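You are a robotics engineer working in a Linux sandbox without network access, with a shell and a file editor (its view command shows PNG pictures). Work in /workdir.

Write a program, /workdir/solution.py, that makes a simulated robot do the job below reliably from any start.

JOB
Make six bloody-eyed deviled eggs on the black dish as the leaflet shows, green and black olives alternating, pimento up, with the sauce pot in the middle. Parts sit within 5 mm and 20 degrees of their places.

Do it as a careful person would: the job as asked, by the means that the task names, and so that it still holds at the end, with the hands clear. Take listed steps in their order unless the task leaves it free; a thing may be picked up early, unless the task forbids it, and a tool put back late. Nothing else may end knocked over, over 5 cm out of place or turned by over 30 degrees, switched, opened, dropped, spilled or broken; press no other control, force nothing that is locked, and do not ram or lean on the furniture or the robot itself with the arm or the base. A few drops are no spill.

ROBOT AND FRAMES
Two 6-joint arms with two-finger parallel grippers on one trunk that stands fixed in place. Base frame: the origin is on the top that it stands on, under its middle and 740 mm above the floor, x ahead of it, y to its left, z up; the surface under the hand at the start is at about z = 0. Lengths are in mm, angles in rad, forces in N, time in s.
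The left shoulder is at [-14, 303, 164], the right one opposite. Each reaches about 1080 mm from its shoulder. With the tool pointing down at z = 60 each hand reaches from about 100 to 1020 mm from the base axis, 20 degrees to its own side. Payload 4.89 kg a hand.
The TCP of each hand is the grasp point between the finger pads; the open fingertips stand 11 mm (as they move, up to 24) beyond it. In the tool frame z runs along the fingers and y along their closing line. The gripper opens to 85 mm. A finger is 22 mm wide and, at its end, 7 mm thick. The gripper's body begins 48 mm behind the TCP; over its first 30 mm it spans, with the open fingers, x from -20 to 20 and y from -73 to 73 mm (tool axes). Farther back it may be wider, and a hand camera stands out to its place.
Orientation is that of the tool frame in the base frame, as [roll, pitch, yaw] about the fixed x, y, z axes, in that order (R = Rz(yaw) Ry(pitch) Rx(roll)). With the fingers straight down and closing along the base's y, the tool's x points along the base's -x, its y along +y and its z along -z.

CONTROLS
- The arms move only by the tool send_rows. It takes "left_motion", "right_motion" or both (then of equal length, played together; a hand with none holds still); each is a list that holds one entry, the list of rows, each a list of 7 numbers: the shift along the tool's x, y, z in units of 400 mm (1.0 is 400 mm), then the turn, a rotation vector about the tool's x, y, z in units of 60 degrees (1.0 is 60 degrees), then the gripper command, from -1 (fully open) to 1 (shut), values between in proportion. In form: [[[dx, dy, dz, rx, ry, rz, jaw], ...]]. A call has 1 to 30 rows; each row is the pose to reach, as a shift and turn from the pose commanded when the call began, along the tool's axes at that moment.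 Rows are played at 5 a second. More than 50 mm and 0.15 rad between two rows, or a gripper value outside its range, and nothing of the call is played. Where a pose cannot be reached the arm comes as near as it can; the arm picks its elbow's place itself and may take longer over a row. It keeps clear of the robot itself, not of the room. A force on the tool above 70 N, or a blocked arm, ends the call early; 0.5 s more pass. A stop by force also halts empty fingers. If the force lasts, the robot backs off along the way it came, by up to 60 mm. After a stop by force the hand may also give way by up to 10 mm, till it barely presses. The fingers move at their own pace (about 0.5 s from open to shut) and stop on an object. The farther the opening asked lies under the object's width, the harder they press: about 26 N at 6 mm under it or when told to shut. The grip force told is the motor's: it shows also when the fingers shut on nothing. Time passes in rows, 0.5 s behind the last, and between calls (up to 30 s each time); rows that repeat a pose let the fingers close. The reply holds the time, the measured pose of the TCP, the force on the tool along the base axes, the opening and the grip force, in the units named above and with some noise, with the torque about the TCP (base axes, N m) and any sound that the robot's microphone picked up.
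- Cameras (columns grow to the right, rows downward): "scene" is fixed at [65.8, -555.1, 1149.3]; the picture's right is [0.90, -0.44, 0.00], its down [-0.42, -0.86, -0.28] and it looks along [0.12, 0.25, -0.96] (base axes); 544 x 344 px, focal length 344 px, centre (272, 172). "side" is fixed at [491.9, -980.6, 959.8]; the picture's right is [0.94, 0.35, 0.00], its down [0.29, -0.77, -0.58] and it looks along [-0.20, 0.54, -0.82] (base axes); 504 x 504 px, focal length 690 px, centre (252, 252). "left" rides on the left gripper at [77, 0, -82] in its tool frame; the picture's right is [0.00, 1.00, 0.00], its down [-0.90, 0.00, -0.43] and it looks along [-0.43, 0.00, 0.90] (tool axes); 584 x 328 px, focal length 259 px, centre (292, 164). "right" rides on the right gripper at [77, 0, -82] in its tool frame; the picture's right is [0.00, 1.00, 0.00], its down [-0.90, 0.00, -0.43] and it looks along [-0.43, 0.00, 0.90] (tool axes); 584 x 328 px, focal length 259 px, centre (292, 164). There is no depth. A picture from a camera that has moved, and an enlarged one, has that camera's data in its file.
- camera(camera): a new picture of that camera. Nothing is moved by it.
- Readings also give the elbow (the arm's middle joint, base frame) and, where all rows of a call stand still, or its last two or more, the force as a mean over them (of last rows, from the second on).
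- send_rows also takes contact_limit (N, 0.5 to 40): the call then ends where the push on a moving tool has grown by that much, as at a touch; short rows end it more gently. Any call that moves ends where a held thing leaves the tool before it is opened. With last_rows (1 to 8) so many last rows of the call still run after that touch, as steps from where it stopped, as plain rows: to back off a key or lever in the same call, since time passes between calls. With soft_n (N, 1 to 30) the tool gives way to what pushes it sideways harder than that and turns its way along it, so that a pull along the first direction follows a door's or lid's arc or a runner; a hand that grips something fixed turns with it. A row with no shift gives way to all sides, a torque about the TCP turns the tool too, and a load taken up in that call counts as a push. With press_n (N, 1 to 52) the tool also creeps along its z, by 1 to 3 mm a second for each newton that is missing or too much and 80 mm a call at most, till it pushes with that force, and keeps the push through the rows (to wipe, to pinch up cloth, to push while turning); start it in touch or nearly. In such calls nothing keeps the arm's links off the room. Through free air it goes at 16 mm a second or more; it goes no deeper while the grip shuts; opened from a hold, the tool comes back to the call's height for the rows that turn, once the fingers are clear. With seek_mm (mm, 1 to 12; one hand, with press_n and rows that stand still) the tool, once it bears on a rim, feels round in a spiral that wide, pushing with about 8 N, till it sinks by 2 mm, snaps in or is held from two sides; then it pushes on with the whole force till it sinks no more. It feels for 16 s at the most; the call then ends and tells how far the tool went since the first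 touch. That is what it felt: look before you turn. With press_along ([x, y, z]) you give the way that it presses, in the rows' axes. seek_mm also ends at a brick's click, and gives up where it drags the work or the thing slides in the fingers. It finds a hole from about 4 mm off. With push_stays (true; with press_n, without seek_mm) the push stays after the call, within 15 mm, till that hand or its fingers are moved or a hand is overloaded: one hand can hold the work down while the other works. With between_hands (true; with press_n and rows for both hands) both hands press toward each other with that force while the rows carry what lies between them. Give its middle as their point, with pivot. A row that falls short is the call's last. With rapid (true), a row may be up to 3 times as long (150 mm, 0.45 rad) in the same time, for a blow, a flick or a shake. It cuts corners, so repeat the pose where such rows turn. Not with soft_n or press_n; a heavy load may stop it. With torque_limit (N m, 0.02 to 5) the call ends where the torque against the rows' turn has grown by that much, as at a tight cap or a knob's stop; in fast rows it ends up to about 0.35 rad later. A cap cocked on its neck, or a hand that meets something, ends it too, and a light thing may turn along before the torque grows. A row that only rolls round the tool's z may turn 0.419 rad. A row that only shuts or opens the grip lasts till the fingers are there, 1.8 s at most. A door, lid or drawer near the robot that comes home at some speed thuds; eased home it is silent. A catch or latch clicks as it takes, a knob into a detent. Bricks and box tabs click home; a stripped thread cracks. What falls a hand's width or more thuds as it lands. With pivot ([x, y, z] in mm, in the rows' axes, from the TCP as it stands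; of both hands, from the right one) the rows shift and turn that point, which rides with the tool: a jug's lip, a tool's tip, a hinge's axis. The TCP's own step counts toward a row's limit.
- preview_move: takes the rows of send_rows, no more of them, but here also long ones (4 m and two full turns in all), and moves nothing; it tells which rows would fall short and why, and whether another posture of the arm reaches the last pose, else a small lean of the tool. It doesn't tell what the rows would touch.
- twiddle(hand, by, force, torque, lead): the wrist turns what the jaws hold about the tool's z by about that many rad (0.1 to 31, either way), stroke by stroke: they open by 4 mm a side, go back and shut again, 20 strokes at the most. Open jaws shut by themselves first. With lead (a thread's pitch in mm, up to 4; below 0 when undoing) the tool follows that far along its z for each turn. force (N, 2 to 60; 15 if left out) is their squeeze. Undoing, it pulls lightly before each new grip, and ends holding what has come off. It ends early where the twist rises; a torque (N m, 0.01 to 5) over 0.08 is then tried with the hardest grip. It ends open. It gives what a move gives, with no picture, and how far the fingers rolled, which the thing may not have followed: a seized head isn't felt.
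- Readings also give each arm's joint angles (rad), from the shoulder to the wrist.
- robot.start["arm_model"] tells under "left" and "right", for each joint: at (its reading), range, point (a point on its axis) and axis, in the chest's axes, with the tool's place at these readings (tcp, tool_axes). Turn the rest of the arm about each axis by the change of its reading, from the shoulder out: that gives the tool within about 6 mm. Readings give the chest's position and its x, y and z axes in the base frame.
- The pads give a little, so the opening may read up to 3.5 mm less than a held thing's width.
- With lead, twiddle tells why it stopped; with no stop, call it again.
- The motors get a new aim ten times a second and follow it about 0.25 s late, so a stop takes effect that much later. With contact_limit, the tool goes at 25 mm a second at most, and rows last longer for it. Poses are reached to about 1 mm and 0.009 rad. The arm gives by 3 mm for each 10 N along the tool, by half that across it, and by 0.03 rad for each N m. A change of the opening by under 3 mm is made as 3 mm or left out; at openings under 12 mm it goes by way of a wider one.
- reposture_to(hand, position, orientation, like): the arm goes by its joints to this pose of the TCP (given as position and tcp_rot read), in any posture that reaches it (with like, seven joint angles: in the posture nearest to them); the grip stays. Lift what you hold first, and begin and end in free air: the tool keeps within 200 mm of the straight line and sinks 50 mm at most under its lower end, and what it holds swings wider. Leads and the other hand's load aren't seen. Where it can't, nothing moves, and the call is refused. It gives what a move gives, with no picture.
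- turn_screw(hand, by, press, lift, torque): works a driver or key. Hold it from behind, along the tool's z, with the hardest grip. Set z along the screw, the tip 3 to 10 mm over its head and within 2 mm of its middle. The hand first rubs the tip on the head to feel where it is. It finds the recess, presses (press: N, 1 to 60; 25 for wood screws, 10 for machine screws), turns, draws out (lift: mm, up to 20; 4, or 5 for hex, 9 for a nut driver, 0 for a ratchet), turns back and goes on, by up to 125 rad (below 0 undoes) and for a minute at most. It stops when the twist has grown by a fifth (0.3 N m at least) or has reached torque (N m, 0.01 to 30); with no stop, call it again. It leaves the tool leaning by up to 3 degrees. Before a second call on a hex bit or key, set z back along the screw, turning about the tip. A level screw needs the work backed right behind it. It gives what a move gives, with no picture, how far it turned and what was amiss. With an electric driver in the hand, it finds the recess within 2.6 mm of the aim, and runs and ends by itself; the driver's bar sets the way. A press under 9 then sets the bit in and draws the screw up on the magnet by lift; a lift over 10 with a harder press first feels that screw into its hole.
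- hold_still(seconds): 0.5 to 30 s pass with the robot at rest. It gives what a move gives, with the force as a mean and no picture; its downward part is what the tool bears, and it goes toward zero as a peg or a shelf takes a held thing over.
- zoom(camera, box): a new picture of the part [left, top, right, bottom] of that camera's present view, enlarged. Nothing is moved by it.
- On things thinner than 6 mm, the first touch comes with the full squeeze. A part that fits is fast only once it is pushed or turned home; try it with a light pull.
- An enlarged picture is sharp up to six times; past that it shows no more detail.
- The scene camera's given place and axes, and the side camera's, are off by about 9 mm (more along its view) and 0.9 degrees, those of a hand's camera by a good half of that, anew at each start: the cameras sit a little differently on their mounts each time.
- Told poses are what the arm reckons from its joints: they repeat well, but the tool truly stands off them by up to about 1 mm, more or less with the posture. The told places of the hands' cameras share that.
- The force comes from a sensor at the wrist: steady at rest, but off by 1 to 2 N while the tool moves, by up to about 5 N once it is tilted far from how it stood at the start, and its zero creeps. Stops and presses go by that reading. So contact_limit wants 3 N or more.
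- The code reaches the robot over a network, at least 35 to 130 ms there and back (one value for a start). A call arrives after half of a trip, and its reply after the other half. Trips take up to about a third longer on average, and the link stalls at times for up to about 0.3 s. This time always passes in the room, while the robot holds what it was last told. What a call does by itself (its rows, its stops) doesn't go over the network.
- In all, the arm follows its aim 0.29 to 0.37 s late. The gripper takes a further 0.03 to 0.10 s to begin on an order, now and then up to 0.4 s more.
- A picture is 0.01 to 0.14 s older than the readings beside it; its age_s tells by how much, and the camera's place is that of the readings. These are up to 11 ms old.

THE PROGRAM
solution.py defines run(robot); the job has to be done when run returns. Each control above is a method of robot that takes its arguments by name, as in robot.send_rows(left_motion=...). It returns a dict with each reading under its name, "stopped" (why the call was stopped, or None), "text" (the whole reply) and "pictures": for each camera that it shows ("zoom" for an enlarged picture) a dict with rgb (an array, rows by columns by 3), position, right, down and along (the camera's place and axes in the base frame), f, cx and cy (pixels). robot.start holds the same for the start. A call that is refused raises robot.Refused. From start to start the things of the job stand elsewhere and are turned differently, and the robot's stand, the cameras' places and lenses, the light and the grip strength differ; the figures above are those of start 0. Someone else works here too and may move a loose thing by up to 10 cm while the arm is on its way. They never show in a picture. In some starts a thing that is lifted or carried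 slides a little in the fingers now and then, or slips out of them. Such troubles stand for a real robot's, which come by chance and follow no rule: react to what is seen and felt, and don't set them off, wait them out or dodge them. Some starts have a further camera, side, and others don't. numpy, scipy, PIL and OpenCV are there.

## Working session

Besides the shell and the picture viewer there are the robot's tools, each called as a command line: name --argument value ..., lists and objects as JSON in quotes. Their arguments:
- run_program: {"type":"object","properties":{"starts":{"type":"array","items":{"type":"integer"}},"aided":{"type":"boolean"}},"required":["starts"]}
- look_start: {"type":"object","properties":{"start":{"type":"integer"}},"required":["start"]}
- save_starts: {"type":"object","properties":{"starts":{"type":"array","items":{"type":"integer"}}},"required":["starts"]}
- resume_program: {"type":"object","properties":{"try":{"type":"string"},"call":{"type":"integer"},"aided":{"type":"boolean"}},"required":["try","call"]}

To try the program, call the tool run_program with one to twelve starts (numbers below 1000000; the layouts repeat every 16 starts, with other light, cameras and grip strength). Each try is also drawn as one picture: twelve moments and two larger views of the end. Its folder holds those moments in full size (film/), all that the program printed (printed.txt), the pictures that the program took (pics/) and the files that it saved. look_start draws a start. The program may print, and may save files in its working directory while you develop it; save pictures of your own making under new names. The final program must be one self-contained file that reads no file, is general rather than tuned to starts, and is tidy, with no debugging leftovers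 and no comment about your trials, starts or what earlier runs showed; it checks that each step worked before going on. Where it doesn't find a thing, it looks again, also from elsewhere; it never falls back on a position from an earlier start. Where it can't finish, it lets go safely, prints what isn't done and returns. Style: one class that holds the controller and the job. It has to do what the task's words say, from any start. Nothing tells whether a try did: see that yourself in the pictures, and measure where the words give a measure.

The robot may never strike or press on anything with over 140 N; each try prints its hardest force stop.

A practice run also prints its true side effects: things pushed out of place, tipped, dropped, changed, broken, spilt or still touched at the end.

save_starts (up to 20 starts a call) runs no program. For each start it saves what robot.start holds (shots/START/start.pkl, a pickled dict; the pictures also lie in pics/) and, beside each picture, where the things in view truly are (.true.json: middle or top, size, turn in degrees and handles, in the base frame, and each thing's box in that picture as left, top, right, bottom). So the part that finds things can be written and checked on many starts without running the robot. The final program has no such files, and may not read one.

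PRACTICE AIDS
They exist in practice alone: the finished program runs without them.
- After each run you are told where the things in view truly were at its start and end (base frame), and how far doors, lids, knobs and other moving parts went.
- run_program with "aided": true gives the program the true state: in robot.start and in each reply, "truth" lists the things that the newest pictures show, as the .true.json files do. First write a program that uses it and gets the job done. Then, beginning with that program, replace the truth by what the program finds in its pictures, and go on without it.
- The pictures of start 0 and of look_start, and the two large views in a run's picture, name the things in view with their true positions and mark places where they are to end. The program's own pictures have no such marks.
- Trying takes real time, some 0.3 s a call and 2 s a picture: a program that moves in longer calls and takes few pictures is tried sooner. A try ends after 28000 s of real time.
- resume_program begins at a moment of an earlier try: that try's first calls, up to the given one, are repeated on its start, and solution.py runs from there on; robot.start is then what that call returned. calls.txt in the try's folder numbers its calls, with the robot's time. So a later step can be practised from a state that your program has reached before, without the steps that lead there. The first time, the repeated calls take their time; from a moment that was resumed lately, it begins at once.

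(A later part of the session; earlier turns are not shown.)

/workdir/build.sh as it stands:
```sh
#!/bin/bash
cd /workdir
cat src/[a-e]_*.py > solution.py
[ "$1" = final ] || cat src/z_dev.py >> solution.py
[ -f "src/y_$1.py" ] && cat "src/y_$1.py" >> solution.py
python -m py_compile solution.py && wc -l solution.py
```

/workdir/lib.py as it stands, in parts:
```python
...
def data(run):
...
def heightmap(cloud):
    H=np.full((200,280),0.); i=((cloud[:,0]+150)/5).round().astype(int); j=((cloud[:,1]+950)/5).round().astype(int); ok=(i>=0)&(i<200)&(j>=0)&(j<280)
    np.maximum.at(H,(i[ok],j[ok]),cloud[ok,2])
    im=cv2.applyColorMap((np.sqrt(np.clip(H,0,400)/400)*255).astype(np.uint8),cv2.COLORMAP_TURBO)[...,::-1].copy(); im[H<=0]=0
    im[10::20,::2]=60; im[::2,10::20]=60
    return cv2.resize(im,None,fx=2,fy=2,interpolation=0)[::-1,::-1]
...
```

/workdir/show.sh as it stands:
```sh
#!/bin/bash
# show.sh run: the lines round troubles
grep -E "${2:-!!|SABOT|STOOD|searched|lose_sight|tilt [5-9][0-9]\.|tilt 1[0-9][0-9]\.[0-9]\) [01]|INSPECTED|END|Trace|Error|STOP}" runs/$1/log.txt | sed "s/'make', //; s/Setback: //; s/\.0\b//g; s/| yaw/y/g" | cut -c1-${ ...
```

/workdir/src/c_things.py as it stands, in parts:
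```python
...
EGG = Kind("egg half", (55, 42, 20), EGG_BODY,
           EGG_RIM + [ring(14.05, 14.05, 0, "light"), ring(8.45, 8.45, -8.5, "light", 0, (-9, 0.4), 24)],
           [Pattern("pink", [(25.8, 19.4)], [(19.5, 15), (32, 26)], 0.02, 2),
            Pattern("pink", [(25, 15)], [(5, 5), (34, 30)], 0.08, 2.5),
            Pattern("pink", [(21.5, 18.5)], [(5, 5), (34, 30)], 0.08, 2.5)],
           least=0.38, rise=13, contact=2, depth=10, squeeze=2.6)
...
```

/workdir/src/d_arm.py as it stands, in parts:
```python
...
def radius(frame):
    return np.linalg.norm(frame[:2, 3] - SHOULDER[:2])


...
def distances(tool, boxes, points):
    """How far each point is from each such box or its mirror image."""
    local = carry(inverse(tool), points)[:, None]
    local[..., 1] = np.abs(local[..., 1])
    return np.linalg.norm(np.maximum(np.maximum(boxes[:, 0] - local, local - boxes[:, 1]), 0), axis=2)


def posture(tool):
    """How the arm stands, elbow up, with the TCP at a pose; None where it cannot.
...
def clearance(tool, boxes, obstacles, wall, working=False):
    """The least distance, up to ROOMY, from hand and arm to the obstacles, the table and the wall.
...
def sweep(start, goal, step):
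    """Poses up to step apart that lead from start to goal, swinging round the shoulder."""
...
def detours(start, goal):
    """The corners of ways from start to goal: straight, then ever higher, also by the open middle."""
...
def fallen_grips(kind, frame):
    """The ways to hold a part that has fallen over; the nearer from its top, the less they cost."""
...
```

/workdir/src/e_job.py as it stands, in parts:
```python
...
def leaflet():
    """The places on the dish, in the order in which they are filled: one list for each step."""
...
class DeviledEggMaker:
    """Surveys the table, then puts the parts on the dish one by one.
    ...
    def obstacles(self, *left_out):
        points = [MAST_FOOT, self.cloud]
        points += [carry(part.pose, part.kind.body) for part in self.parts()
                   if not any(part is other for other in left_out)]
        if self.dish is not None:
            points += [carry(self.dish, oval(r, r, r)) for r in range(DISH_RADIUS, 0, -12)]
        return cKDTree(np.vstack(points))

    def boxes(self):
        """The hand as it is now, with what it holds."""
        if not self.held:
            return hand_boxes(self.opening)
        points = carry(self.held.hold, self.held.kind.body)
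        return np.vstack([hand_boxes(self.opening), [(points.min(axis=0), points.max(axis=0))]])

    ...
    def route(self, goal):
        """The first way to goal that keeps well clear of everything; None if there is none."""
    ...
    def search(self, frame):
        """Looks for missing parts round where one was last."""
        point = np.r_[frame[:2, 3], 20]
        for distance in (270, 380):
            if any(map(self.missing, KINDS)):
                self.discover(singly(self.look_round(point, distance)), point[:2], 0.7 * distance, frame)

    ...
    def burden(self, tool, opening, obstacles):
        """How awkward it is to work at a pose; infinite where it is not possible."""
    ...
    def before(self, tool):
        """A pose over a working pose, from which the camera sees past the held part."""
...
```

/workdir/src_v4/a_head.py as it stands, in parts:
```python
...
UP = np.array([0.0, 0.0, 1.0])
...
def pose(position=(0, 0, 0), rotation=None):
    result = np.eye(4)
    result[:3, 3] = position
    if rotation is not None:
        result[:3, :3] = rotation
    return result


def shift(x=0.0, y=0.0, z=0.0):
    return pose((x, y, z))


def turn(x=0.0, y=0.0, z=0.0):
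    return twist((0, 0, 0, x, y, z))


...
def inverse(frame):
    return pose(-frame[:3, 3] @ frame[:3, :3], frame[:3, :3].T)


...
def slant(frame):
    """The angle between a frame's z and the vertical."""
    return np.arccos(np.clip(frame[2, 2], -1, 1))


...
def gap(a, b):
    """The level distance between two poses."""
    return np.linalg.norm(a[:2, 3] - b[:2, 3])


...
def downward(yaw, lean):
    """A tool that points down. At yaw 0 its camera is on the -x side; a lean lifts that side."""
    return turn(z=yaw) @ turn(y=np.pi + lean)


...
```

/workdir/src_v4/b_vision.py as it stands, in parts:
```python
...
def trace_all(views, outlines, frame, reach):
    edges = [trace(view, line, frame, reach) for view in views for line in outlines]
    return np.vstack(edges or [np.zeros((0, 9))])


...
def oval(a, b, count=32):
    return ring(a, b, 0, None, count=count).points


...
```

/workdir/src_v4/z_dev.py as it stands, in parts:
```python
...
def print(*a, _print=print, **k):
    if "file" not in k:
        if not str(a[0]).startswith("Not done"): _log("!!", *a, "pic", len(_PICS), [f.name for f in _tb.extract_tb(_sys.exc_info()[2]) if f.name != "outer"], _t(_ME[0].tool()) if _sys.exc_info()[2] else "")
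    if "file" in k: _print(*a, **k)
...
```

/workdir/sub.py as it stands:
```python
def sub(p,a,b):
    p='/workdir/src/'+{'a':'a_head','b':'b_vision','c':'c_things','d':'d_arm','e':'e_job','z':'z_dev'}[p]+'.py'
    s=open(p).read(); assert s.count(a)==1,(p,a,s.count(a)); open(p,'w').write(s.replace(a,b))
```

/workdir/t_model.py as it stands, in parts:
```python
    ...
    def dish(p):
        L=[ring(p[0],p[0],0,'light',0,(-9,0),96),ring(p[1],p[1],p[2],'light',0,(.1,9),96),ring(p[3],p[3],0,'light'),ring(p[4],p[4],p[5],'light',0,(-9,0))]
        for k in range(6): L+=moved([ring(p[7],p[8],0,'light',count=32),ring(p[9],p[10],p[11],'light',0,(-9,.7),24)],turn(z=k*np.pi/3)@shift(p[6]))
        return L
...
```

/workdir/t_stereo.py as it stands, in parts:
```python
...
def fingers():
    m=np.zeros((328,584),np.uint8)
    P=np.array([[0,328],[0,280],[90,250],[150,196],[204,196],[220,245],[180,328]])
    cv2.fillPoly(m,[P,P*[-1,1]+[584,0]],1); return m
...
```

View /workdir/view/a.png

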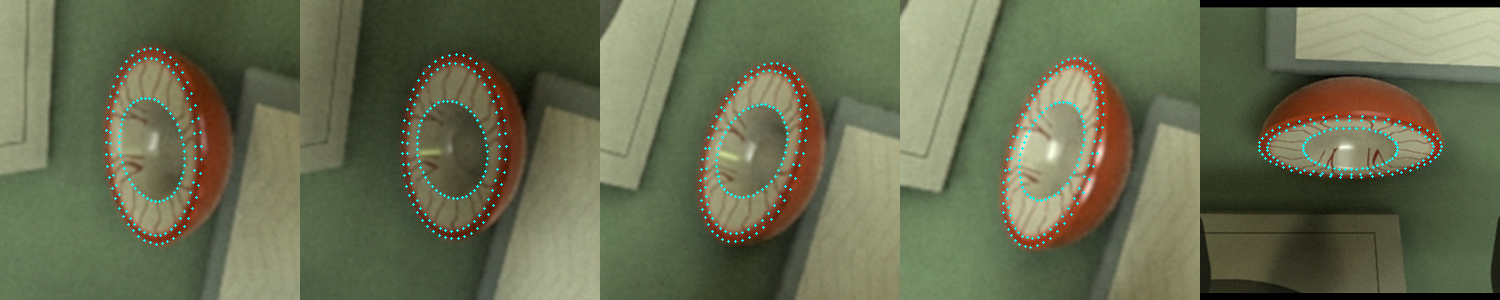

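```bash
cd /workdir && cat > ed1.py <<'EOF'
from sub import sub
sub('e', '''        if refit([view])[1] < 0.45:
''', '''        in_sight = len(trace_all([view], kind.outlines, part.pose, 1)) > 24
        if in_sight and refit([view])[1] < 0.45:
''')
EOF
PYTHONPATH=. python ed1.py; grep -E "cloud|dish \(" runs/029_start209/log.txt | head -3 | cut -c1-200; cat > t_x.py <<'EOF'
from lib import *
D=data('029_start209')
J=DeviledEggMaker.__new__(DeviledEggMaker)
J.cloud=D['cloud']; J.dish=D['dish']; J.wall=690.6; J.steps=leaflet(); J.places=[p for s in J.steps for p in s]; J.loose=[]; J.failed_poses=[]
J.opening=42.6
tool0=shift(603.1,145.4,32.3)@downward(np.radians(114),np.radians(40))
egg=shift(605.6,139.6,19)@turn(z=np.radians(144))
J.held=SimpleNamespace(kind=EGG,hold=inverse(tool0)@egg,width=45.6)
start=shift(z=45.4)@tool0
J.tool=lambda: start
def _t(T): return "(%.1f %.1f %.1f | yaw %.0f tilt %.0f)" % (*T[:3, 3], np.degrees(np.arctan2(-T[0, 1], T[1, 1])), 180 - np.degrees(slant(T)))
place=min(J.steps[0],key=lambda p: gap(J.dish@p.frame,shift(423,-87)))
seat=J.dish@place.frame; ob=J.obstacles()
for a in (0,np.pi):
    tool=seat@turn(z=a)@inverse(J.held.hold)
    b=J.burden(tool,53,ob); print(a,_t(tool),b, posture(tool) and (posture(tool).roll,posture(tool).spare))
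    if b==np.inf: continue
    goal=J.before(tool); print(' goal',_t(goal), clearance(goal,J.boxes(),ob,J.wall), clearance(start,J.boxes(),ob,J.wall), J.route(goal) is not None)
    for way in detours(start,goal):
        path=[]
        for h,t in zip(way,way[1:]):
            if not np.allclose(h,t): path+=sweep(h,t,30)+[t]
        c=[clearance(r,J.boxes(),ob,J.wall) for r in path]; k=np.argmin(c)
        print('   ',len(way),round(way[1][2,3]),k,len(path),round(c[k],1),_t(path[k]))
EOF
python t_x.py
```

```text
[117.2] dish (360.5 -115.3 14.2 | yaw 25 tilt 0.0) 0.94 [([362.0, -116.0, 8.0], -95.0)]
[117.2] cloud 19379 wall 690.2127882660135 cpu 60
[165.2]   seat (298.9 -143.6 27.2 | yaw -155 tilt 0.0) ['1.05', '0.90'] dish (360.6 -115.1 14.2 | yaw 25 tilt 0.0)
0 (428.5 -87.3 41.1 | yaw -5 tilt 40) inf (np.float64(0.32733976713832486), np.float64(194.13596472081184))
3.141592653589793 (415.9 -86.0 41.1 | yaw 175 tilt 40) 0.24905158928451682 (np.float64(-2.4754299107043067), np.float64(150.5127838778345))
 goal (384.1 -83.1 86.1 | yaw 175 tilt 40) 22.637954098419858 9.008925994646258 True
    2 86 0 12 0.0 (583.2 124.6 78.5 | yaw 120 tilt 40)
    4 86 2 14 0.0 (583.2 124.6 86.1 | yaw 120 tilt 40)
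    6 86 2 32 0.0 (583.5 125.0 86.1 | yaw 114 tilt 40)
    4 116 3 18 0.0 (583.2 124.6 116.1 | yaw 120 tilt 40)
    6 116 3 36 0.0 (583.5 125.0 116.1 | yaw 114 tilt 40)
    4 166 5 20 0.0 (563.3 103.8 166.1 | yaw 125 tilt 40)
    6 166 5 38 0.0 (563.9 104.6 166.1 | yaw 114 tilt 40)
    4 246 8 26 15.6 (563.3 103.8 246.1 | yaw 125 tilt 40)
    6 246 8 44 15.3 (563.9 104.6 246.1 | yaw 114 tilt 40)
    4 366 5 34 -25 (603.1 145.4 250.7 | yaw 114 tilt 40)
    6 366 5 52 -25 (603.1 145.4 250.7 | yaw 114 tilt 40)
    4 116 0 30 0.0 (583.5 125.0 80.3 | yaw 114 tilt 40)
    4 166 0 31 0.0 (583.5 125.0 83.6 | yaw 114 tilt 40)
    4 246 0 34 0.0 (584.7 126.3 88.2 | yaw 114 tilt 40)
    4 366 0 39 0.0 (586.8 128.4 93.7 | yaw 114 tilt 40)
```

```bash
cd /workdir && cat >> t_x.py <<'EOF'
from PIL import Image
row=sweep(start,goal,30)[0]
pts=J.cloud; d=distances(row,J.boxes(),pts); k=d.min(axis=1)<6
print(pts[k], d[k].argmin(axis=1))
ims=[D['pics'][i]['rgb'] for i in (78,80,82)]
hm=heightmap(J.cloud)
a=np.vstack([np.hstack([cv2.resize(i,(584,328)) for i in ims[:2]]), np.hstack([cv2.resize(ims[2],(584,328)),cv2.resize(hm,(584,328))])])
Image.fromarray(a).save('view/a.png')
EOF
python t_x.py | tail -22; ls runs/029_start209/film; sed -n '/^ *2[5-9][0-9] /p' runs/029_start209/calls.txt | head -0
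```

```text
    6 166 5 38 0.0 (563.9 104.6 166.1 | yaw 114 tilt 40)
    4 246 8 26 15.6 (563.3 103.8 246.1 | yaw 125 tilt 40)
    6 246 8 44 15.3 (563.9 104.6 246.1 | yaw 114 tilt 40)
    4 366 5 34 -25 (603.1 145.4 250.7 | yaw 114 tilt 40)
    6 366 5 52 -25 (603.1 145.4 250.7 | yaw 114 tilt 40)
    4 116 0 30 0.0 (583.5 125.0 80.3 | yaw 114 tilt 40)
    4 166 0 31 0.0 (583.5 125.0 83.6 | yaw 114 tilt 40)
    4 246 0 34 0.0 (584.7 126.3 88.2 | yaw 114 tilt 40)
    4 366 0 39 0.0 (586.8 128.4 93.7 | yaw 114 tilt 40)
[[560.   110.    67.77]
 [560.   110.    52.39]
 [560.   110.    37.  ]
 [570.   110.    82.16]
 [570.   110.    66.05]
 [570.   110.    49.94]
 [570.   110.    33.83]
 [570.   100.    79.55]
 [570.   100.    62.74]
 [570.   100.    45.92]
 [570.    90.    74.81]
 [570.    90.    57.32]
 [580.    80.    60.02]] [0 6 6 6 6 6 6 6 0 6 0 6 6]
00_0s.png
01_24s.png
02_53s.png
03_89s.png
04_158s.png
05_199s.png
06_262s.png
07_328s.png
08_410s.png
09_509s.png
10_666s.png
11_805s.png
```

View /workdir/view/a.png

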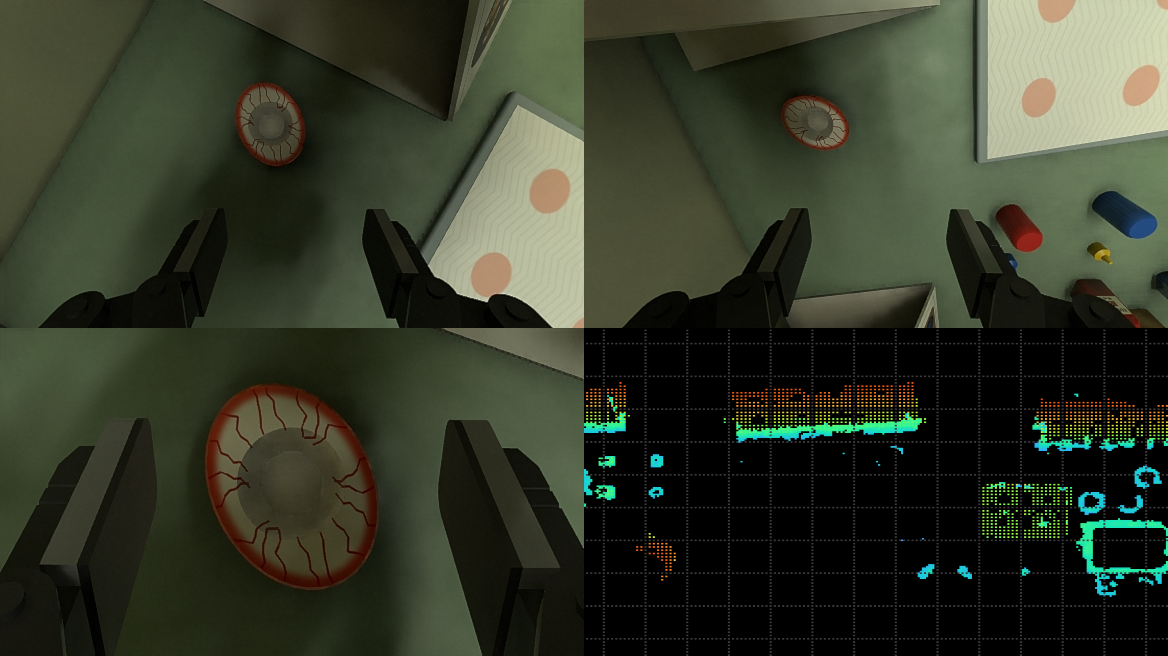

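```bash
cd /workdir && cat > ed1.py <<'EOF'
from sub import sub
sub('d', '''def grips(kind):''', '''def ways(start, goal):
    """The detours from start to goal, then those that back out of or into a nook along the fingers."""
    for out, into in ((0, 0), (90, 0), (0, 90), (90, 90)):
        for way in detours(start @ shift(z=-out), goal @ shift(z=-into)):
            yield [start] + way + [goal]


def grips(kind):''')
sub('e', "for way in detours(start, goal):", "for way in ways(start, goal):")
sub('e', '''            wanted = min(18, *(room - 2 + 0.1 * np.linalg.norm(row[:3, 3] - end) for end, room in ends))
            return wanted - clearance(row, boxes, obstacles, self.wall)
''', '''            wanted = min(18, *(there - 2 + 0.1 * np.linalg.norm(row[:3, 3] - end) for end, there in ends))
            room = clearance(row, boxes, obstacles, self.wall)
            return wanted - room + 6 * (room <= 0 < wanted)
''')
sub('e', "ways = fallen_grips(part.kind, part.pose) if fallen else grips(part.kind)\n        for grip in sorted(ways,", "options = fallen_grips(part.kind, part.pose) if fallen else grips(part.kind)\n        for grip in sorted(options,")
EOF
PYTHONPATH=. python ed1.py; sed -i 's/for way in detours(start,goal)/for way in ways(start,goal)/' t_x.py; sed -i '/from PIL/,$d' t_x.py; time python t_x.py | sed -n '3p;19,34p'
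```

```text
 goal (384.1 -83.1 86.1 | yaw 175 tilt 40) 22.637954098419858 9.008925994646258 True
    4 147 3 18 -25 (579.6 198.2 146.6 | yaw 114 tilt 40)
    6 147 3 22 -25 (579.6 198.2 146.6 | yaw 114 tilt 40)
    8 147 3 39 -25 (579.6 198.2 146.6 | yaw 114 tilt 40)
    6 147 3 26 -25 (579.6 198.2 146.6 | yaw 114 tilt 40)
    8 147 3 43 -25 (579.6 198.2 146.6 | yaw 114 tilt 40)
    6 147 3 28 -25 (579.6 198.2 146.6 | yaw 114 tilt 40)
    8 147 3 45 -25 (579.6 198.2 146.6 | yaw 114 tilt 40)
    6 147 3 34 -25 (579.6 198.2 146.6 | yaw 114 tilt 40)
    8 147 3 51 -25 (579.6 198.2 146.6 | yaw 114 tilt 40)
    6 147 3 42 -25 (579.6 198.2 146.6 | yaw 114 tilt 40)
    8 147 3 59 -25 (579.6 198.2 146.6 | yaw 114 tilt 40)
    6 147 3 36 -25 (579.6 198.2 146.6 | yaw 114 tilt 40)
    6 147 3 38 -25 (579.6 198.2 146.6 | yaw 114 tilt 40)
    6 147 3 41 -25 (579.6 198.2 146.6 | yaw 114 tilt 40)
    6 147 3 46 -25 (579.6 198.2 146.6 | yaw 114 tilt 40)
    4 78 0 19 0.0 (580.1 130.1 83.6 | yaw 119 tilt 40)
real	0m2.670s
user	0m2.725s
sys	0m0.128s
```

```bash
cd /workdir && cat > ed1.py <<'EOF'
from sub import sub
sub('d', '''def ways(start, goal):
    """The detours from start to goal, then those that back out of or into a nook along the fingers."""
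    for out, into in ((0, 0), (90, 0), (0, 90), (90, 90)):
        for way in detours(start @ shift(z=-out), goal @ shift(z=-into)):
            yield [start] + way + [goal]
''', '''def ways(start, goal, room):
    """The detours from start to goal, then those that first step out of a nook to where there is room."""
    def beside(tool):
        steps = [pose(step + 20 * UP) @ tool for step in oval(50, 50, 12)]
        return max(steps, key=lambda step: room(step) - 0.05 * radius(step))

    yield from detours(start, goal)
    out, into = beside(start), beside(goal)
    for first, last in ((out, goal), (start, into), (out, into)):
        yield from ([start] + way + [goal] for way in detours(first, last))
''')
sub('e', '''        start, boxes, obstacles = self.tool(), self.boxes(), self.obstacles()
        ends = [(end[:3, 3], clearance(end, boxes, obstacles, self.wall)) for end in (start, goal)]
''', '''        start = self.tool()
        room = functools.partial(clearance, boxes=self.boxes(), obstacles=self.obstacles(), wall=self.wall)
        ends = [(end[:3, 3], room(end)) for end in (start, goal)]
''')
sub('e', '''            room = clearance(row, boxes, obstacles, self.wall)
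            return wanted - room + 6 * (room <= 0 < wanted)
''', '''            here = room(row)
            return wanted - here + 6 * (here <= 0 < wanted)
''')
sub('e', "for way in ways(start, goal):", "for way in ways(start, goal, room):")
EOF
PYTHONPATH=. python ed1.py; sed -i 's/for way in ways(start,goal)/for way in ways(start,goal,lambda r: clearance(r,J.boxes(),ob,J.wall))/' t_x.py;  time python t_x.py | sed -n '3p;19,34p'; grep -n -A24 "def route" src/e_job.py
```

```text
 goal (384.1 -83.1 86.1 | yaw 175 tilt 40) 22.637954098419858 9.008925994646258 True
    4 98 5 16 0.0 (532.6 118.4 94.8 | yaw 129 tilt 40)
    6 98 5 18 0.0 (532.6 118.4 97.7 | yaw 129 tilt 40)
    8 98 6 35 0.0 (504.3 97.6 97.7 | yaw 114 tilt 40)
    6 98 9 22 1.2 (516.9 95.3 127.7 | yaw 134 tilt 40)
    8 98 9 39 10.2 (504.3 97.6 127.7 | yaw 114 tilt 40)
    6 98 5 25 -25 (578.1 188.7 177.7 | yaw 114 tilt 40)
    8 98 5 42 -25 (578.1 188.7 177.7 | yaw 114 tilt 40)
    6 98 5 30 -25 (578.1 188.7 177.7 | yaw 114 tilt 40)
    8 98 5 47 -25 (578.1 188.7 177.7 | yaw 114 tilt 40)
    6 98 5 38 -25 (578.1 188.7 181.7 | yaw 114 tilt 40)
    8 98 5 55 -25 (578.1 188.7 181.7 | yaw 114 tilt 40)
    6 98 6 33 2.3 (504.3 97.6 105.7 | yaw 114 tilt 40)
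    6 98 6 34 5.8 (504.3 97.6 119.0 | yaw 114 tilt 40)
    6 98 5 37 12.0 (526.3 124.6 127.7 | yaw 114 tilt 40)
    6 98 6 43 19.8 (516.7 112.8 159.9 | yaw 114 tilt 40)
    4 78 0 17 0.0 (584.9 124.0 79.9 | yaw 119 tilt 40)
159:    def route(self, goal):
160-        """The first way to goal that keeps well clear of everything; None if there is none."""
161-        start = self.tool()
162-        room = functools.partial(clearance, boxes=self.boxes(), obstacles=self.obstacles(), wall=self.wall)
163-        ends = [(end[:3, 3], room(end)) for end in (start, goal)]
164-
165-        def lack(row):
166-            wanted = min(18, *(there - 2 + 0.1 * np.linalg.norm(row[:3, 3] - end) for end, there in ends))
167-            here = room(row)
168-            return wanted - here + 6 * (here <= 0 < wanted)
169-
170-        best = (np.inf, None)
171-        for way in ways(start, goal, room):
172-            path = []
173-            for here, there in zip(way, way[1:]):
174-                if not np.allclose(here, there):
175-                    path += sweep(here, there, 30 if self.held else 40) + [there]
176-            worst = max(map(lack, path or [goal]))
177-            if worst < best[0]:
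178-                best = (worst, path[:-1] or [goal])
179-            if best[0] <= 0:
180-                break
181-        return best[1] if best[0] <= 10 else None
182-
183-    def travel(self, goal):
real	0m4.543s
user	0m4.580s
sys	0m0.149s
```

```bash
cd /workdir && cat > ed1.py <<'EOF'
from sub import sub
sub('e', '''            wanted = min(18, *(there - 2 + 0.1 * np.linalg.norm(row[:3, 3] - end) for end, there in ends))
            here = room(row)
            return wanted - here + 6 * (here <= 0 < wanted)
''', '''            wanted = min(18, *(at_end - 2 + 0.1 * np.linalg.norm(row[:3, 3] - end) for end, at_end in ends))
            given = room(row)
            return wanted - given + 6 * (given <= 0 < wanted)
''')
EOF
PYTHONPATH=. python ed1.py; cat runs/029_start227/printed.txt | head -5 | cut -c1-300; cat > t_done.py <<'EOF'
import re,glob,sys,numpy as np
np.set_printoptions(precision=1,suppress=True,linewidth=200)
R={}
for pat in sys.argv[1:]:
  for f in sorted(glob.glob(f'runs/{pat}_*/log.txt')):
    kind=None
    for l in open(f):
        m=re.search(r'examine (\w+)',l)
        if m: kind=m[1]
        m=re.search(r'DONE \S+ \((\S+) (\S+) (\S+) \| yaw (\S+) tilt (\S+)\)',l)
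        if m: R.setdefault(kind,[]).append([float(x) for x in m.groups()])
for k,v in R.items():
    v=np.array(v); d=np.hypot(v[:,0],v[:,1])
    print(k,len(v),'mean',v[:,:3].mean(0),'sd',v[:,:3].std(0),'dist 50/90/99/max',np.percentile(d,[50,90,99,100]))
EOF
python t_done.py 026 028 029
```

```text
placed 19 setbacks 1
egg 144 mean [0.1 0.  0.6] sd [0.6 0.5 0.3] dist 50/90/99/max [0.7 1.2 1.9 1.9]
yolk 141 mean [-0.  -0.   0.3] sd [0.7 0.6 0.3] dist 50/90/99/max [0.8 1.5 2.  2.3]
olive 139 mean [ 0.  -0.   0.6] sd [1.1 1.  0.4] dist 50/90/99/max [1.2 2.2 3.3 3.4]
sauce 23 mean [-0.2 -0.1  0.7] sd [0.6 0.5 0.4] dist 50/90/99/max [0.6 1.3 1.7 1.8]
```

```bash
cd /workdir && ./build.sh final && python lint.py && ./build.sh
```

```text
1538 solution.py
undefined set()
1618 solution.py
```

run_program --starts '[305,318,320,322,325,326,328,329]' --aided true

```text
start 305: the program ran to its end; ended at 825 s after 544 calls; force stops 0; side effects: none; picture: runs/030_start305/film.png
truly, at the start (base frame, mm): deviled egg dish middle [362.0, -116.0, 8.0], turned -95.0 degrees; dyed egg half middle [322.0, 109.0, 19.0], turned 46.0 degrees; yolk ball middle [192.0, -294.0, 15.0], turned -87.0 degrees; green olive middle [298.0, -294.0, 11.0], turned -87.0 degrees; dyed egg half middle [177.0, -202.0, 10.0], turned -31.0 degrees; yolk ball middle [195.0, -356.0, 15.0], turned -87.0 degrees; black olive middle [301.0, -350.0, 11.0], turned -87.0 degrees; dyed egg half middle [606.0, 139.0, 10.0], turned -36.0 degrees; yolk ball middle [199.0, -417.0, 15.0], turned -87.0 degrees; green olive middle [350.0, -403.0, 11.0], turned -87.0 degrees; dyed egg half middle [157.0, -43.0, 10.0], turned -10.0 degrees; yolk ball middle [250.0, -290.0, 15.0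], turned -87.0 degrees; black olive middle [304.0, -406.0, 11.0], turned -87.0 degrees; dyed egg half middle [451.0, 105.0, 19.0], turned 78.0 degrees; yolk ball middle [253.0, -352.0, 15.0], turned -87.0 degrees; green olive middle [347.0, -347.0, 11.0], turned -87.0 degrees
truly, at the end (base frame, mm): deviled egg dish middle [362.0, -116.0, 8.0], turned -95.0 degrees; dyed egg half middle [356.0, -184.0, 18.0], turned 85.0 degrees; yolk ball middle [307.0, -76.0, 30.0], turned -76.0 degrees; green olive middle [357.0, -184.0, 44.0], turned -33.0 degrees; dyed egg half middle [368.0, -48.0, 18.0], turned -96.0 degrees; yolk ball middle [356.0, -184.0, 30.0], turned -76.0 degrees; black olive middle [416.0, -155.0, 44.0], turned -63.0 degrees; dyed egg half middle [424.0, -87.0, 18.0], turned -155.0 degrees; yolk ball middle [299.0, -144.0, 30.0], turned -34.0 degrees; green olive middle [307.0, -76.0, 44.0], turned -49.0 degrees; dyed egg half middle [417.0, -155.0, 18.0], turned 145.0 degrees; yolk ball middle [424.0, -87.0, 30.0], turned -63.0 degrees; black olive middle [299.0, -144.0, 44.0], turned -49.0 degrees; dyed egg half middle [299.0, -144.0, 18.0], turned 24.0 degrees; yolk ball middle [368.0, -48.0, 30.0], turned -63.0 degrees; green olive middle [424.0, -88.0, 44.0], turned 8.0 degrees
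placed 19 setbacks 0

start 318: the program ran to its end; ended at 789 s after 552 calls; force stops 0; side effects: none; picture: runs/030_start318/film.png
truly, at the start (base frame, mm): deviled egg dish middle [324.0, -323.0, 8.0], turned -91.0 degrees; dyed egg half middle [455.0, -32.0, 19.0], turned -45.0 degrees; yolk ball middle [220.0, -493.0, 15.0], turned -90.0 degrees; green olive middle [326.0, -500.0, 11.0], turned -90.0 degrees; yolk ball middle [219.0, -555.0, 15.0], turned -90.0 degrees; black olive middle [325.0, -556.0, 11.0], turned -90.0 degrees; dyed egg half middle [283.0, -22.0, 19.0], turned 127.0 degrees; yolk ball middle [219.0, -617.0, 15.0], turned -90.0 degrees; green olive middle [371.0, -612.0, 11.0], turned -90.0 degrees; dyed egg half middle [361.0, -142.0, 19.0], turned -67.0 degrees; yolk ball middle [278.0, -494.0, 15.0], turned -90.0 degrees; black olive middle [325.0, -612.0, 11.0], turned -90.0 degrees; dyed egg half middle [124.0, -14.0, 10.0], turned 165.0 degrees; yolk ball middle [277.0, -556.0, 15.0], turned -90.0 degrees; green olive middle [371.0, -556.0, 11.0], turned -90.0 degrees; dyed egg half middle [489.0, -139.0, 13.0], turned -84.0 degrees
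truly, at the end (base frame, mm): deviled egg dish middle [324.0, -323.0, 8.0], turned -91.0 degrees; dyed egg half middle [383.0, -358.0, 18.0], turned 148.0 degrees; yolk ball middle [265.0, -356.0, 31.0], turned -46.0 degrees; green olive middle [265.0, -356.0, 44.0], turned -17.0 degrees; dyed egg half middle [324.0, -391.0, 18.0], turned 89.0 degrees; yolk ball middle [265.0, -288.0, 31.0], turned -16.0 degrees; black olive middle [265.0, -288.0, 44.0], turned -39.0 degrees; dyed egg half middle [265.0, -288.0, 18.0], turned 149.0 degrees; yolk ball middle [324.0, -255.0, 31.0], turned -16.0 degrees; green olive middle [382.0, -358.0, 44.0], turned -30.0 degrees; dyed egg half middle [265.0, -356.0, 18.0], turned -151.0 degrees; yolk ball middle [324.0, -391.0, 30.0], turned -121.0 degrees; black olive middle [383.0, -290.0, 44.0], turned -15.0 degrees; dyed egg half middle [324.0, -255.0, 18.0], turned 88.0 degrees; yolk ball middle [383.0, -358.0, 30.0], turned -31.0 degrees; green olive middle [324.0, -255.0, 44.0], turned -31.0 degrees
placed 19 setbacks 1

start 320: the program ran to its end; ended at 822 s after 568 calls; force stops 0; side effects: none; picture: runs/030_start320/film.png
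truly, at the start (base frame, mm): deviled egg dish middle [373.0, -308.0, 8.0], turned -91.0 degrees; yolk ball middle [215.0, -488.0, 15.0], turned -86.0 degrees; green olive middle [321.0, -487.0, 11.0], turned -86.0 degrees; dyed egg half middle [100.0, -88.0, 10.0], turned 77.0 degrees; yolk ball middle [219.0, -550.0, 15.0], turned -86.0 degrees; black olive middle [325.0, -543.0, 11.0], turned -86.0 degrees; dyed egg half middle [232.0, -134.0, 19.0], turned 114.0 degrees; yolk ball middle [224.0, -612.0, 15.0], turned -86.0 degrees; green olive middle [375.0, -595.0, 11.0], turned -86.0 degrees; dyed egg half middle [319.0, -127.0, 19.0], turned 124.0 degrees; yolk ball middle [273.0, -484.0, 15.0], turned -86.0 degrees; black olive middle [329.0, -599.0, 11.0], turned -86.0 degrees; dyed egg half middle [528.0, -71.0, 10.0], turned -88.0 degrees; yolk ball middle [277.0, -546.0, 15.0], turned -86.0 degrees; green olive middle [371.0, -540.0, 11.0], turned -86.0 degrees; dyed egg half middle [406.0, -99.0, 19.0], turned 134.0 degrees
truly, at the end (base frame, mm): deviled egg dish middle [373.0, -308.0, 8.0], turned -91.0 degrees; dyed egg half middle [432.0, -275.0, 18.0], turned 30.0 degrees; yolk ball middle [313.0, -340.0, 30.0], turned 3.0 degrees; green olive middle [314.0, -272.0, 44.0], turned -13.0 degrees; dyed egg half middle [431.0, -343.0, 18.0], turned -31.0 degrees; yolk ball middle [315.0, -273.0, 30.0], turned 49.0 degrees; black olive middle [312.0, -340.0, 44.0], turned -29.0 degrees; dyed egg half middle [371.0, -376.0, 18.0], turned 90.0 degrees; yolk ball middle [431.0, -343.0, 30.0], turned 49.0 degrees; green olive middle [432.0, -275.0, 44.0], turned -27.0 degrees; dyed egg half middle [313.0, -340.0, 18.0], turned 29.0 degrees; yolk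 ball middle [371.0, -376.0, 30.0], turned -59.0 degrees; black olive middle [430.0, -342.0, 44.0], turned 2.0 degrees; dyed egg half middle [374.0, -239.0, 18.0], turned 89.0 degrees; yolk ball middle [374.0, -239.0, 30.0], turned 3.0 degrees; green olive middle [371.0, -376.0, 44.0], turned -13.0 degrees
placed 19 setbacks 0

start 322: the program ran to its end; ended at 790 s after 556 calls; force stops 0; side effects: none; picture: runs/030_start322/film.png
truly, at the start (base frame, mm): deviled egg dish middle [286.0, -174.0, 8.0], turned -91.0 degrees; dyed egg half middle [229.0, 55.0, 19.0], turned 54.0 degrees; yolk ball middle [203.0, -343.0, 15.0], turned -88.0 degrees; green olive middle [309.0, -345.0, 11.0], turned -88.0 degrees; dyed egg half middle [394.0, 11.0, 19.0], turned 92.0 degrees; yolk ball middle [205.0, -405.0, 15.0], turned -88.0 degrees; black olive middle [311.0, -401.0, 11.0], turned -88.0 degrees; dyed egg half middle [325.0, 95.0, 19.0], turned 23.0 degrees; yolk ball middle [207.0, -467.0, 15.0], turned -88.0 degrees; green olive middle [359.0, -455.0, 11.0], turned -88.0 degrees; dyed egg half middle [56.0, -116.0, 10.0], turned -102.0 degrees; yolk ball middle [261.0, -341.0, 15.0], turned -88.0 degrees; black olive middle [313.0, -457.0, 11.0], turned -88.0 degrees; dyed egg half middle [111.0, -19.0, 10.0], turned 0.0 degrees; yolk ball middle [263.0, -403.0, 15.0], turned -88.0 degrees; green olive middle [357.0, -399.0, 11.0], turned -88.0 degrees
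truly, at the end (base frame, mm): deviled egg dish middle [286.0, -174.0, 8.0], turned -91.0 degrees; dyed egg half middle [228.0, -139.0, 18.0], turned 150.0 degrees; yolk ball middle [228.0, -139.0, 31.0], turned -43.0 degrees; green olive middle [229.0, -209.0, 44.0], turned -43.0 degrees; dyed egg half middle [345.0, -209.0, 18.0], turned -30.0 degrees; yolk ball middle [227.0, -208.0, 31.0], turned 75.0 degrees; black olive middle [285.0, -243.0, 44.0], turned -43.0 degrees; dyed egg half middle [286.0, -243.0, 18.0], turned 89.0 degrees; yolk ball middle [286.0, -243.0, 31.0], turned -73.0 degrees; green olive middle [287.0, -108.0, 44.0], turned -15.0 degrees; dyed egg half middle [227.0, -208.0, 18.0], turned -150.0 degrees; yolk ball middle [346.0, -142.0, 30.0], turned -60.0 degrees; black olive middle [228.0, -141.0, 44.0], turned 14.0 degrees; dyed egg half middle [287.0, -107.0, 18.0], turned -91.0 degrees; yolk ball middle [345.0, -209.0, 30.0], turned -30.0 degrees; green olive middle [344.0, -209.0, 44.0], turned -90.0 degrees
placed 19 setbacks 0

start 325: the program ran to its end; ended at 876 s after 579 calls; force stops 0; side effects: none; picture: runs/030_start325/film.png
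truly, at the start (base frame, mm): deviled egg dish middle [341.0, -159.0, 8.0], turned 180.0 degrees; dyed egg half middle [495.0, 149.0, 10.0], turned -152.0 degrees; yolk ball middle [185.0, -329.0, 15.0], turned -89.0 degrees; green olive middle [291.0, -333.0, 11.0], turned -89.0 degrees; dyed egg half middle [118.0, -27.0, 10.0], turned -64.0 degrees; yolk ball middle [186.0, -391.0, 15.0], turned -89.0 degrees; black olive middle [292.0, -389.0, 11.0], turned -89.0 degrees; dyed egg half middle [177.0, -204.0, 10.0], turned 7.0 degrees; yolk ball middle [187.0, -453.0, 15.0], turned -89.0 degrees; green olive middle [339.0, -444.0, 11.0], turned -89.0 degrees; dyed egg half middle [114.0, -121.0, 10.0], turned 26.0 degrees; yolk ball middle [243.0, -328.0, 15.0], turned -89.0 degrees; black olive middle [293.0, -445.0, 11.0], turned -89.0 degrees; dyed egg half middle [319.0, 145.0, 19.0], turned 33.0 degrees; yolk ball middle [244.0, -390.0, 15.0], turned -89.0 degrees; green olive middle [338.0, -388.0, 11.0], turned -89.0 degrees
truly, at the end (base frame, mm): deviled egg dish middle [341.0, -159.0, 8.0], turned 180.0 degrees; dyed egg half middle [409.0, -160.0, 18.0], turned 1.0 degrees; yolk ball middle [274.0, -159.0, 31.0], turned -104.0 degrees; green olive middle [305.0, -219.0, 44.0], turned -60.0 degrees; dyed egg half middle [376.0, -99.0, 18.0], turned -120.0 degrees; yolk ball middle [376.0, -99.0, 30.0], turned 90.0 degrees; black olive middle [273.0, -160.0, 44.0], turned -29.0 degrees; dyed egg half middle [308.0, -100.0, 18.0], turned 119.0 degrees; yolk ball middle [306.0, -218.0, 30.0], turned -30.0 degrees; green olive middle [409.0, -159.0, 44.0], turned -30.0 degrees; dyed egg half middle [274.0, -159.0, 18.0], turned 0.0 degrees; yolk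 ball middle [409.0, -160.0, 31.0], turned -74.0 degrees; black olive middle [376.0, -219.0, 44.0], turned -45.0 degrees; dyed egg half middle [306.0, -218.0, 18.0], turned 59.0 degrees; yolk ball middle [376.0, -219.0, 30.0], turned -60.0 degrees; green olive middle [309.0, -101.0, 44.0], turned 15.0 degrees
placed 19 setbacks 0

start 326: the program ran to its end; ended at 732 s after 534 calls; force stops 0; side effects: none; picture: runs/030_start326/film.png
truly, at the start (base frame, mm): deviled egg dish middle [264.0, -367.0, 8.0], turned -92.0 degrees; dyed egg half middle [221.0, -56.0, 19.0], turned 18.0 degrees; yolk ball middle [189.0, -534.0, 15.0], turned -90.0 degrees; green olive middle [295.0, -540.0, 11.0], turned -90.0 degrees; dyed egg half middle [90.0, -153.0, 10.0], turned -144.0 degrees; yolk ball middle [189.0, -596.0, 15.0], turned -90.0 degrees; black olive middle [295.0, -596.0, 11.0], turned -90.0 degrees; dyed egg half middle [336.0, -50.0, 19.0], turned 13.0 degrees; yolk ball middle [189.0, -658.0, 15.0], turned -90.0 degrees; green olive middle [341.0, -652.0, 11.0], turned -90.0 degrees; dyed egg half middle [221.0, -154.0, 19.0], turned -83.0 degrees; yolk ball middle [247.0, -534.0, 15.0], turned -90.0 degrees; black olive middle [295.0, -652.0, 11.0], turned -90.0 degrees; dyed egg half middle [436.0, -80.0, 19.0], turned -36.0 degrees; yolk ball middle [247.0, -596.0, 15.0], turned -90.0 degrees; green olive middle [341.0, -596.0, 11.0], turned -90.0 degrees
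truly, at the end (base frame, mm): deviled egg dish middle [264.0, -367.0, 8.0], turned -92.0 degrees; dyed egg half middle [321.0, -403.0, 18.0], turned -32.0 degrees; yolk ball middle [203.0, -398.0, 30.0], turned -63.0 degrees; green olive middle [207.0, -331.0, 44.0], turned -32.0 degrees; dyed egg half middle [261.0, -435.0, 18.0], turned 86.0 degrees; yolk ball middle [207.0, -330.0, 31.0], turned -17.0 degrees; black olive middle [204.0, -398.0, 44.0], turned -32.0 degrees; dyed egg half middle [267.0, -298.0, 18.0], turned 88.0 degrees; yolk ball middle [321.0, -403.0, 30.0], turned -2.0 degrees; green olive middle [325.0, -335.0, 44.0], turned -17.0 degrees; dyed egg half middle [203.0, -398.0, 18.0], turned -153.0 degrees; yolk ball middle [261.0, -435.0, 30.0], turned -33.0 degrees; black olive middle [321.0, -403.0, 44.0], turned -47.0 degrees; dyed egg half middle [207.0, -330.0, 18.0], turned -33.0 degrees; yolk ball middle [267.0, -298.0, 30.0], turned -32.0 degrees; green olive middle [262.0, -435.0, 44.0], turned -47.0 degrees
placed 19 setbacks 0

start 328: the program ran to its end; ended at 806 s after 587 calls; force stops 0; side effects: none; picture: runs/030_start328/film.png
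truly, at the start (base frame, mm): deviled egg dish middle [198.0, -125.0, 8.0], turned -90.0 degrees; dyed egg half middle [179.0, 24.0, 10.0], turned 4.0 degrees; green olive middle [329.0, -302.0, 11.0], turned -89.0 degrees; dyed egg half middle [358.0, -20.0, 10.0], turned 80.0 degrees; yolk ball middle [224.0, -359.0, 15.0], turned -89.0 degrees; black olive middle [330.0, -358.0, 11.0], turned -89.0 degrees; dyed egg half middle [85.0, 45.0, 10.0], turned -177.0 degrees; yolk ball middle [224.0, -421.0, 15.0], turned -89.0 degrees; green olive middle [376.0, -413.0, 11.0], turned -89.0 degrees; dyed egg half middle [271.0, 200.0, 19.0], turned -124.0 degrees; yolk ball middle [281.0, -296.0, 15.0], turned -89.0 degrees; black olive middle [330.0, -414.0, 11.0], turned -89.0 degrees; dyed egg half middle [372.0, 84.0, 19.0], turned -177.0 degrees; yolk ball middle [282.0, -358.0, 15.0], turned -89.0 degrees; green olive middle [376.0, -357.0, 11.0], turned -89.0 degrees; dyed egg half middle [445.0, -49.0, 10.0], turned -10.0 degrees
truly, at the end (base frame, mm): deviled egg dish middle [198.0, -125.0, 8.0], turned -90.0 degrees; dyed egg half middle [257.0, -158.0, 18.0], turned -28.0 degrees; yolk ball middle [257.0, -158.0, 30.0], turned -118.0 degrees; green olive middle [139.0, -160.0, 44.0], turned -29.0 degrees; dyed egg half middle [198.0, -194.0, 18.0], turned 88.0 degrees; yolk ball middle [139.0, -159.0, 30.0], turned -60.0 degrees; black olive middle [140.0, -92.0, 44.0], turned -14.0 degrees; dyed egg half middle [197.0, -56.0, 18.0], turned -90.0 degrees; yolk ball middle [198.0, -194.0, 30.0], turned -54.0 degrees; green olive middle [257.0, -159.0, 44.0], turned -44.0 degrees; dyed egg half middle [257.0, -90.0, 18.0], turned -148.0 degrees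; yolk ball middle [197.0, -56.0, 30.0], turned 0.0 degrees; black olive middle [198.0, -196.0, 44.0], turned -30.0 degrees; dyed egg half middle [141.0, -92.0, 18.0], turned -29.0 degrees; yolk ball middle [257.0, -90.0, 31.0], turned -45.0 degrees; green olive middle [198.0, -57.0, 44.0], turned -30.0 degrees
placed 19 setbacks 2

start 329: the program ran to its end; ended at 794 s after 566 calls; force stops 0; side effects: none; picture: runs/030_start329/film.png
truly, at the start (base frame, mm): deviled egg dish middle [257.0, -309.0, 8.0], turned -5.0 degrees; dyed egg half middle [337.0, -18.0, 19.0], turned 3.0 degrees; yolk ball middle [282.0, -479.0, 15.0], turned -96.0 degrees; green olive middle [387.0, -495.0, 11.0], turned -96.0 degrees; dyed egg half middle [348.0, -118.0, 19.0], turned -35.0 degrees; yolk ball middle [276.0, -541.0, 15.0], turned -96.0 degrees; black olive middle [381.0, -551.0, 11.0], turned -96.0 degrees; dyed egg half middle [78.0, -79.0, 10.0], turned 93.0 degrees; yolk ball middle [270.0, -603.0, 15.0], turned -96.0 degrees; green olive middle [422.0, -611.0, 11.0], turned -96.0 degrees; dyed egg half middle [435.0, -18.0, 19.0], turned 121.0 degrees; yolk ball middle [340.0, -485.0, 15.0], turned -96.0 degrees; black olive middle [376.0, -607.0, 11.0], turned -96.0 degrees; dyed egg half middle [425.0, -306.0, 10.0], turned 102.0 degrees; yolk ball middle [334.0, -546.0, 15.0], turned -96.0 degrees; green olive middle [427.0, -556.0, 11.0], turned -96.0 degrees
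truly, at the end (base frame, mm): deviled egg dish middle [257.0, -309.0, 8.0], turned -5.0 degrees; dyed egg half middle [188.0, -303.0, 18.0], turned 176.0 degrees; yolk ball middle [218.0, -365.0, 30.0], turned -55.0 degrees; green olive middle [218.0, -365.0, 44.0], turned -26.0 degrees; dyed egg half middle [326.0, -315.0, 18.0], turned -4.0 degrees; yolk ball middle [188.0, -303.0, 30.0], turned -69.0 degrees; black olive middle [189.0, -305.0, 44.0], turned -9.0 degrees; dyed egg half middle [287.0, -371.0, 18.0], turned 115.0 degrees; yolk ball middle [287.0, -371.0, 30.0], turned -40.0 degrees; green olive middle [228.0, -247.0, 44.0], turned -86.0 degrees; dyed egg half middle [227.0, -247.0, 18.0], turned 115.0 degrees; yolk ball middle [227.0, -247.0, 30.0], turned -39.0 degrees; black olive middle [286.0, -371.0, 44.0], turned -9.0 degrees; dyed egg half middle [296.0, -253.0, 18.0], turned -125.0 degrees; yolk ball middle [326.0, -315.0, 30.0], turned -60.0 degrees; green olive middle [324.0, -313.0, 44.0], turned -146.0 degrees
placed 19 setbacks 1
```

```bash
cd /workdir; for s in 318 328 329; do echo == $s; ./show.sh 030_start$s '!!|searched|lose_|END' 200; done; python t_done.py 030; cat > t_sheet.py <<'EOF'
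import sys,glob
from PIL import Image, ImageDraw
ims=[]
for d in sorted(glob.glob(f'runs/{sys.argv[1]}_*')):
    im=Image.open(d+'/film.png').convert('RGB'); w,h=im.size
    t=im.crop((w//2,600,w,h)).resize((480,300)); ImageDraw.Draw(t).text((4,4),d.split('/')[1],fill=(255,255,255)); ims.append(t)
S=Image.new('RGB',(480*3,300*((len(ims)+2)//3)))
for k,t in enumerate(ims): S.paste(t,(480*(k%3),300*(k//3)))
S.save('view/a.png')
EOF
ls runs/030_start305/pics | tail -5; ls runs/030_start305/film | tail -3
```

```text
== 318
[203.1]   lose_sight (284.9 -16.1 23.6 y 150 tilt 0) 0.05   TRUE ? pic 50
[203.1] !! the egg half is not where it was pic 50 ['fill', 'examine', 'lose_sight'] (294.5 53 95.7 y 26 tilt 11)
[213.3] searched (283.2 -21.8 28.1 y 139 tilt 180) missing [0, 0, 0, 0] last [('egg half', '', '(293.9 -83.4 27.7 y 134 tilt 0)')] pic 54
[789.2] END cpu 137 rss 274
== 328
[502.7] !! the fingers found no yolk pic 123 ['fill', 'pick', 'squeeze'] (283.2 -358.4 38.5 y -30 tilt 9)
[512.1]   lose_sight (262.3 -348.9 30.4 y 3 tilt 0) 0.18   TRUE ? pic 127
[512.1] !! the yolk is not where it was pic 127 ['fill', 'examine', 'lose_sight'] (356.2 -368.4 70.9 y -19 tilt 40)
[525.3] searched (282.8 -358.1 26 y -0 tilt 180) missing [0, 0, 0, 0] last [('yolk', '', '(237.9 -338.4 25.5 y -0 tilt 0)')] pic 131
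[806.4] END cpu 117 rss 275
== 329
[217.7]   lose_hold (191.8 -269.4 92.6 y 85 tilt 26) stopped in row 8 (right hand): the held thing left the tool; the commanded pose is now the measured one 52.5 0
[217.7] !! the egg half slipped out pic 50 ['fill', 'set_down', 'travel', 'follow', 'play', 'lose_hold'] (191.8 -269.4 92.6 y 85 tilt 26)
[225.2] searched (191.8 -269.4 92.6 y 85 tilt 26) missing [0, 0, 0, 0] last [('egg half', '', '(172.3 -262.8 34.3 y 24 tilt 0)')] pic 54
[794.1] END cpu 122 rss 270
egg 48 mean [0.  0.  0.5] sd [0.6 0.4 0.2] dist 50/90/99/max [0.6 1.1 1.6 1.8]
yolk 48 mean [-0.3  0.   0.3] sd [0.6 0.5 0.3] dist 50/90/99/max [0.8 1.2 1.9 1.9]
olive 48 mean [-0.3  0.1  0.4] sd [1.  1.  0.3] dist 50/90/99/max [1.1 2.1 3.5 3.5]
sauce 8 mean [-0.3  0.1  0.6] sd [0.4 0.5 0.4] dist 50/90/99/max [0.6 1.  1.3 1.4]
584_right.png
586_right.json
586_right.png
588_right.json
588_right.png
09_557s.png
10_688s.png
11_825s.png
```

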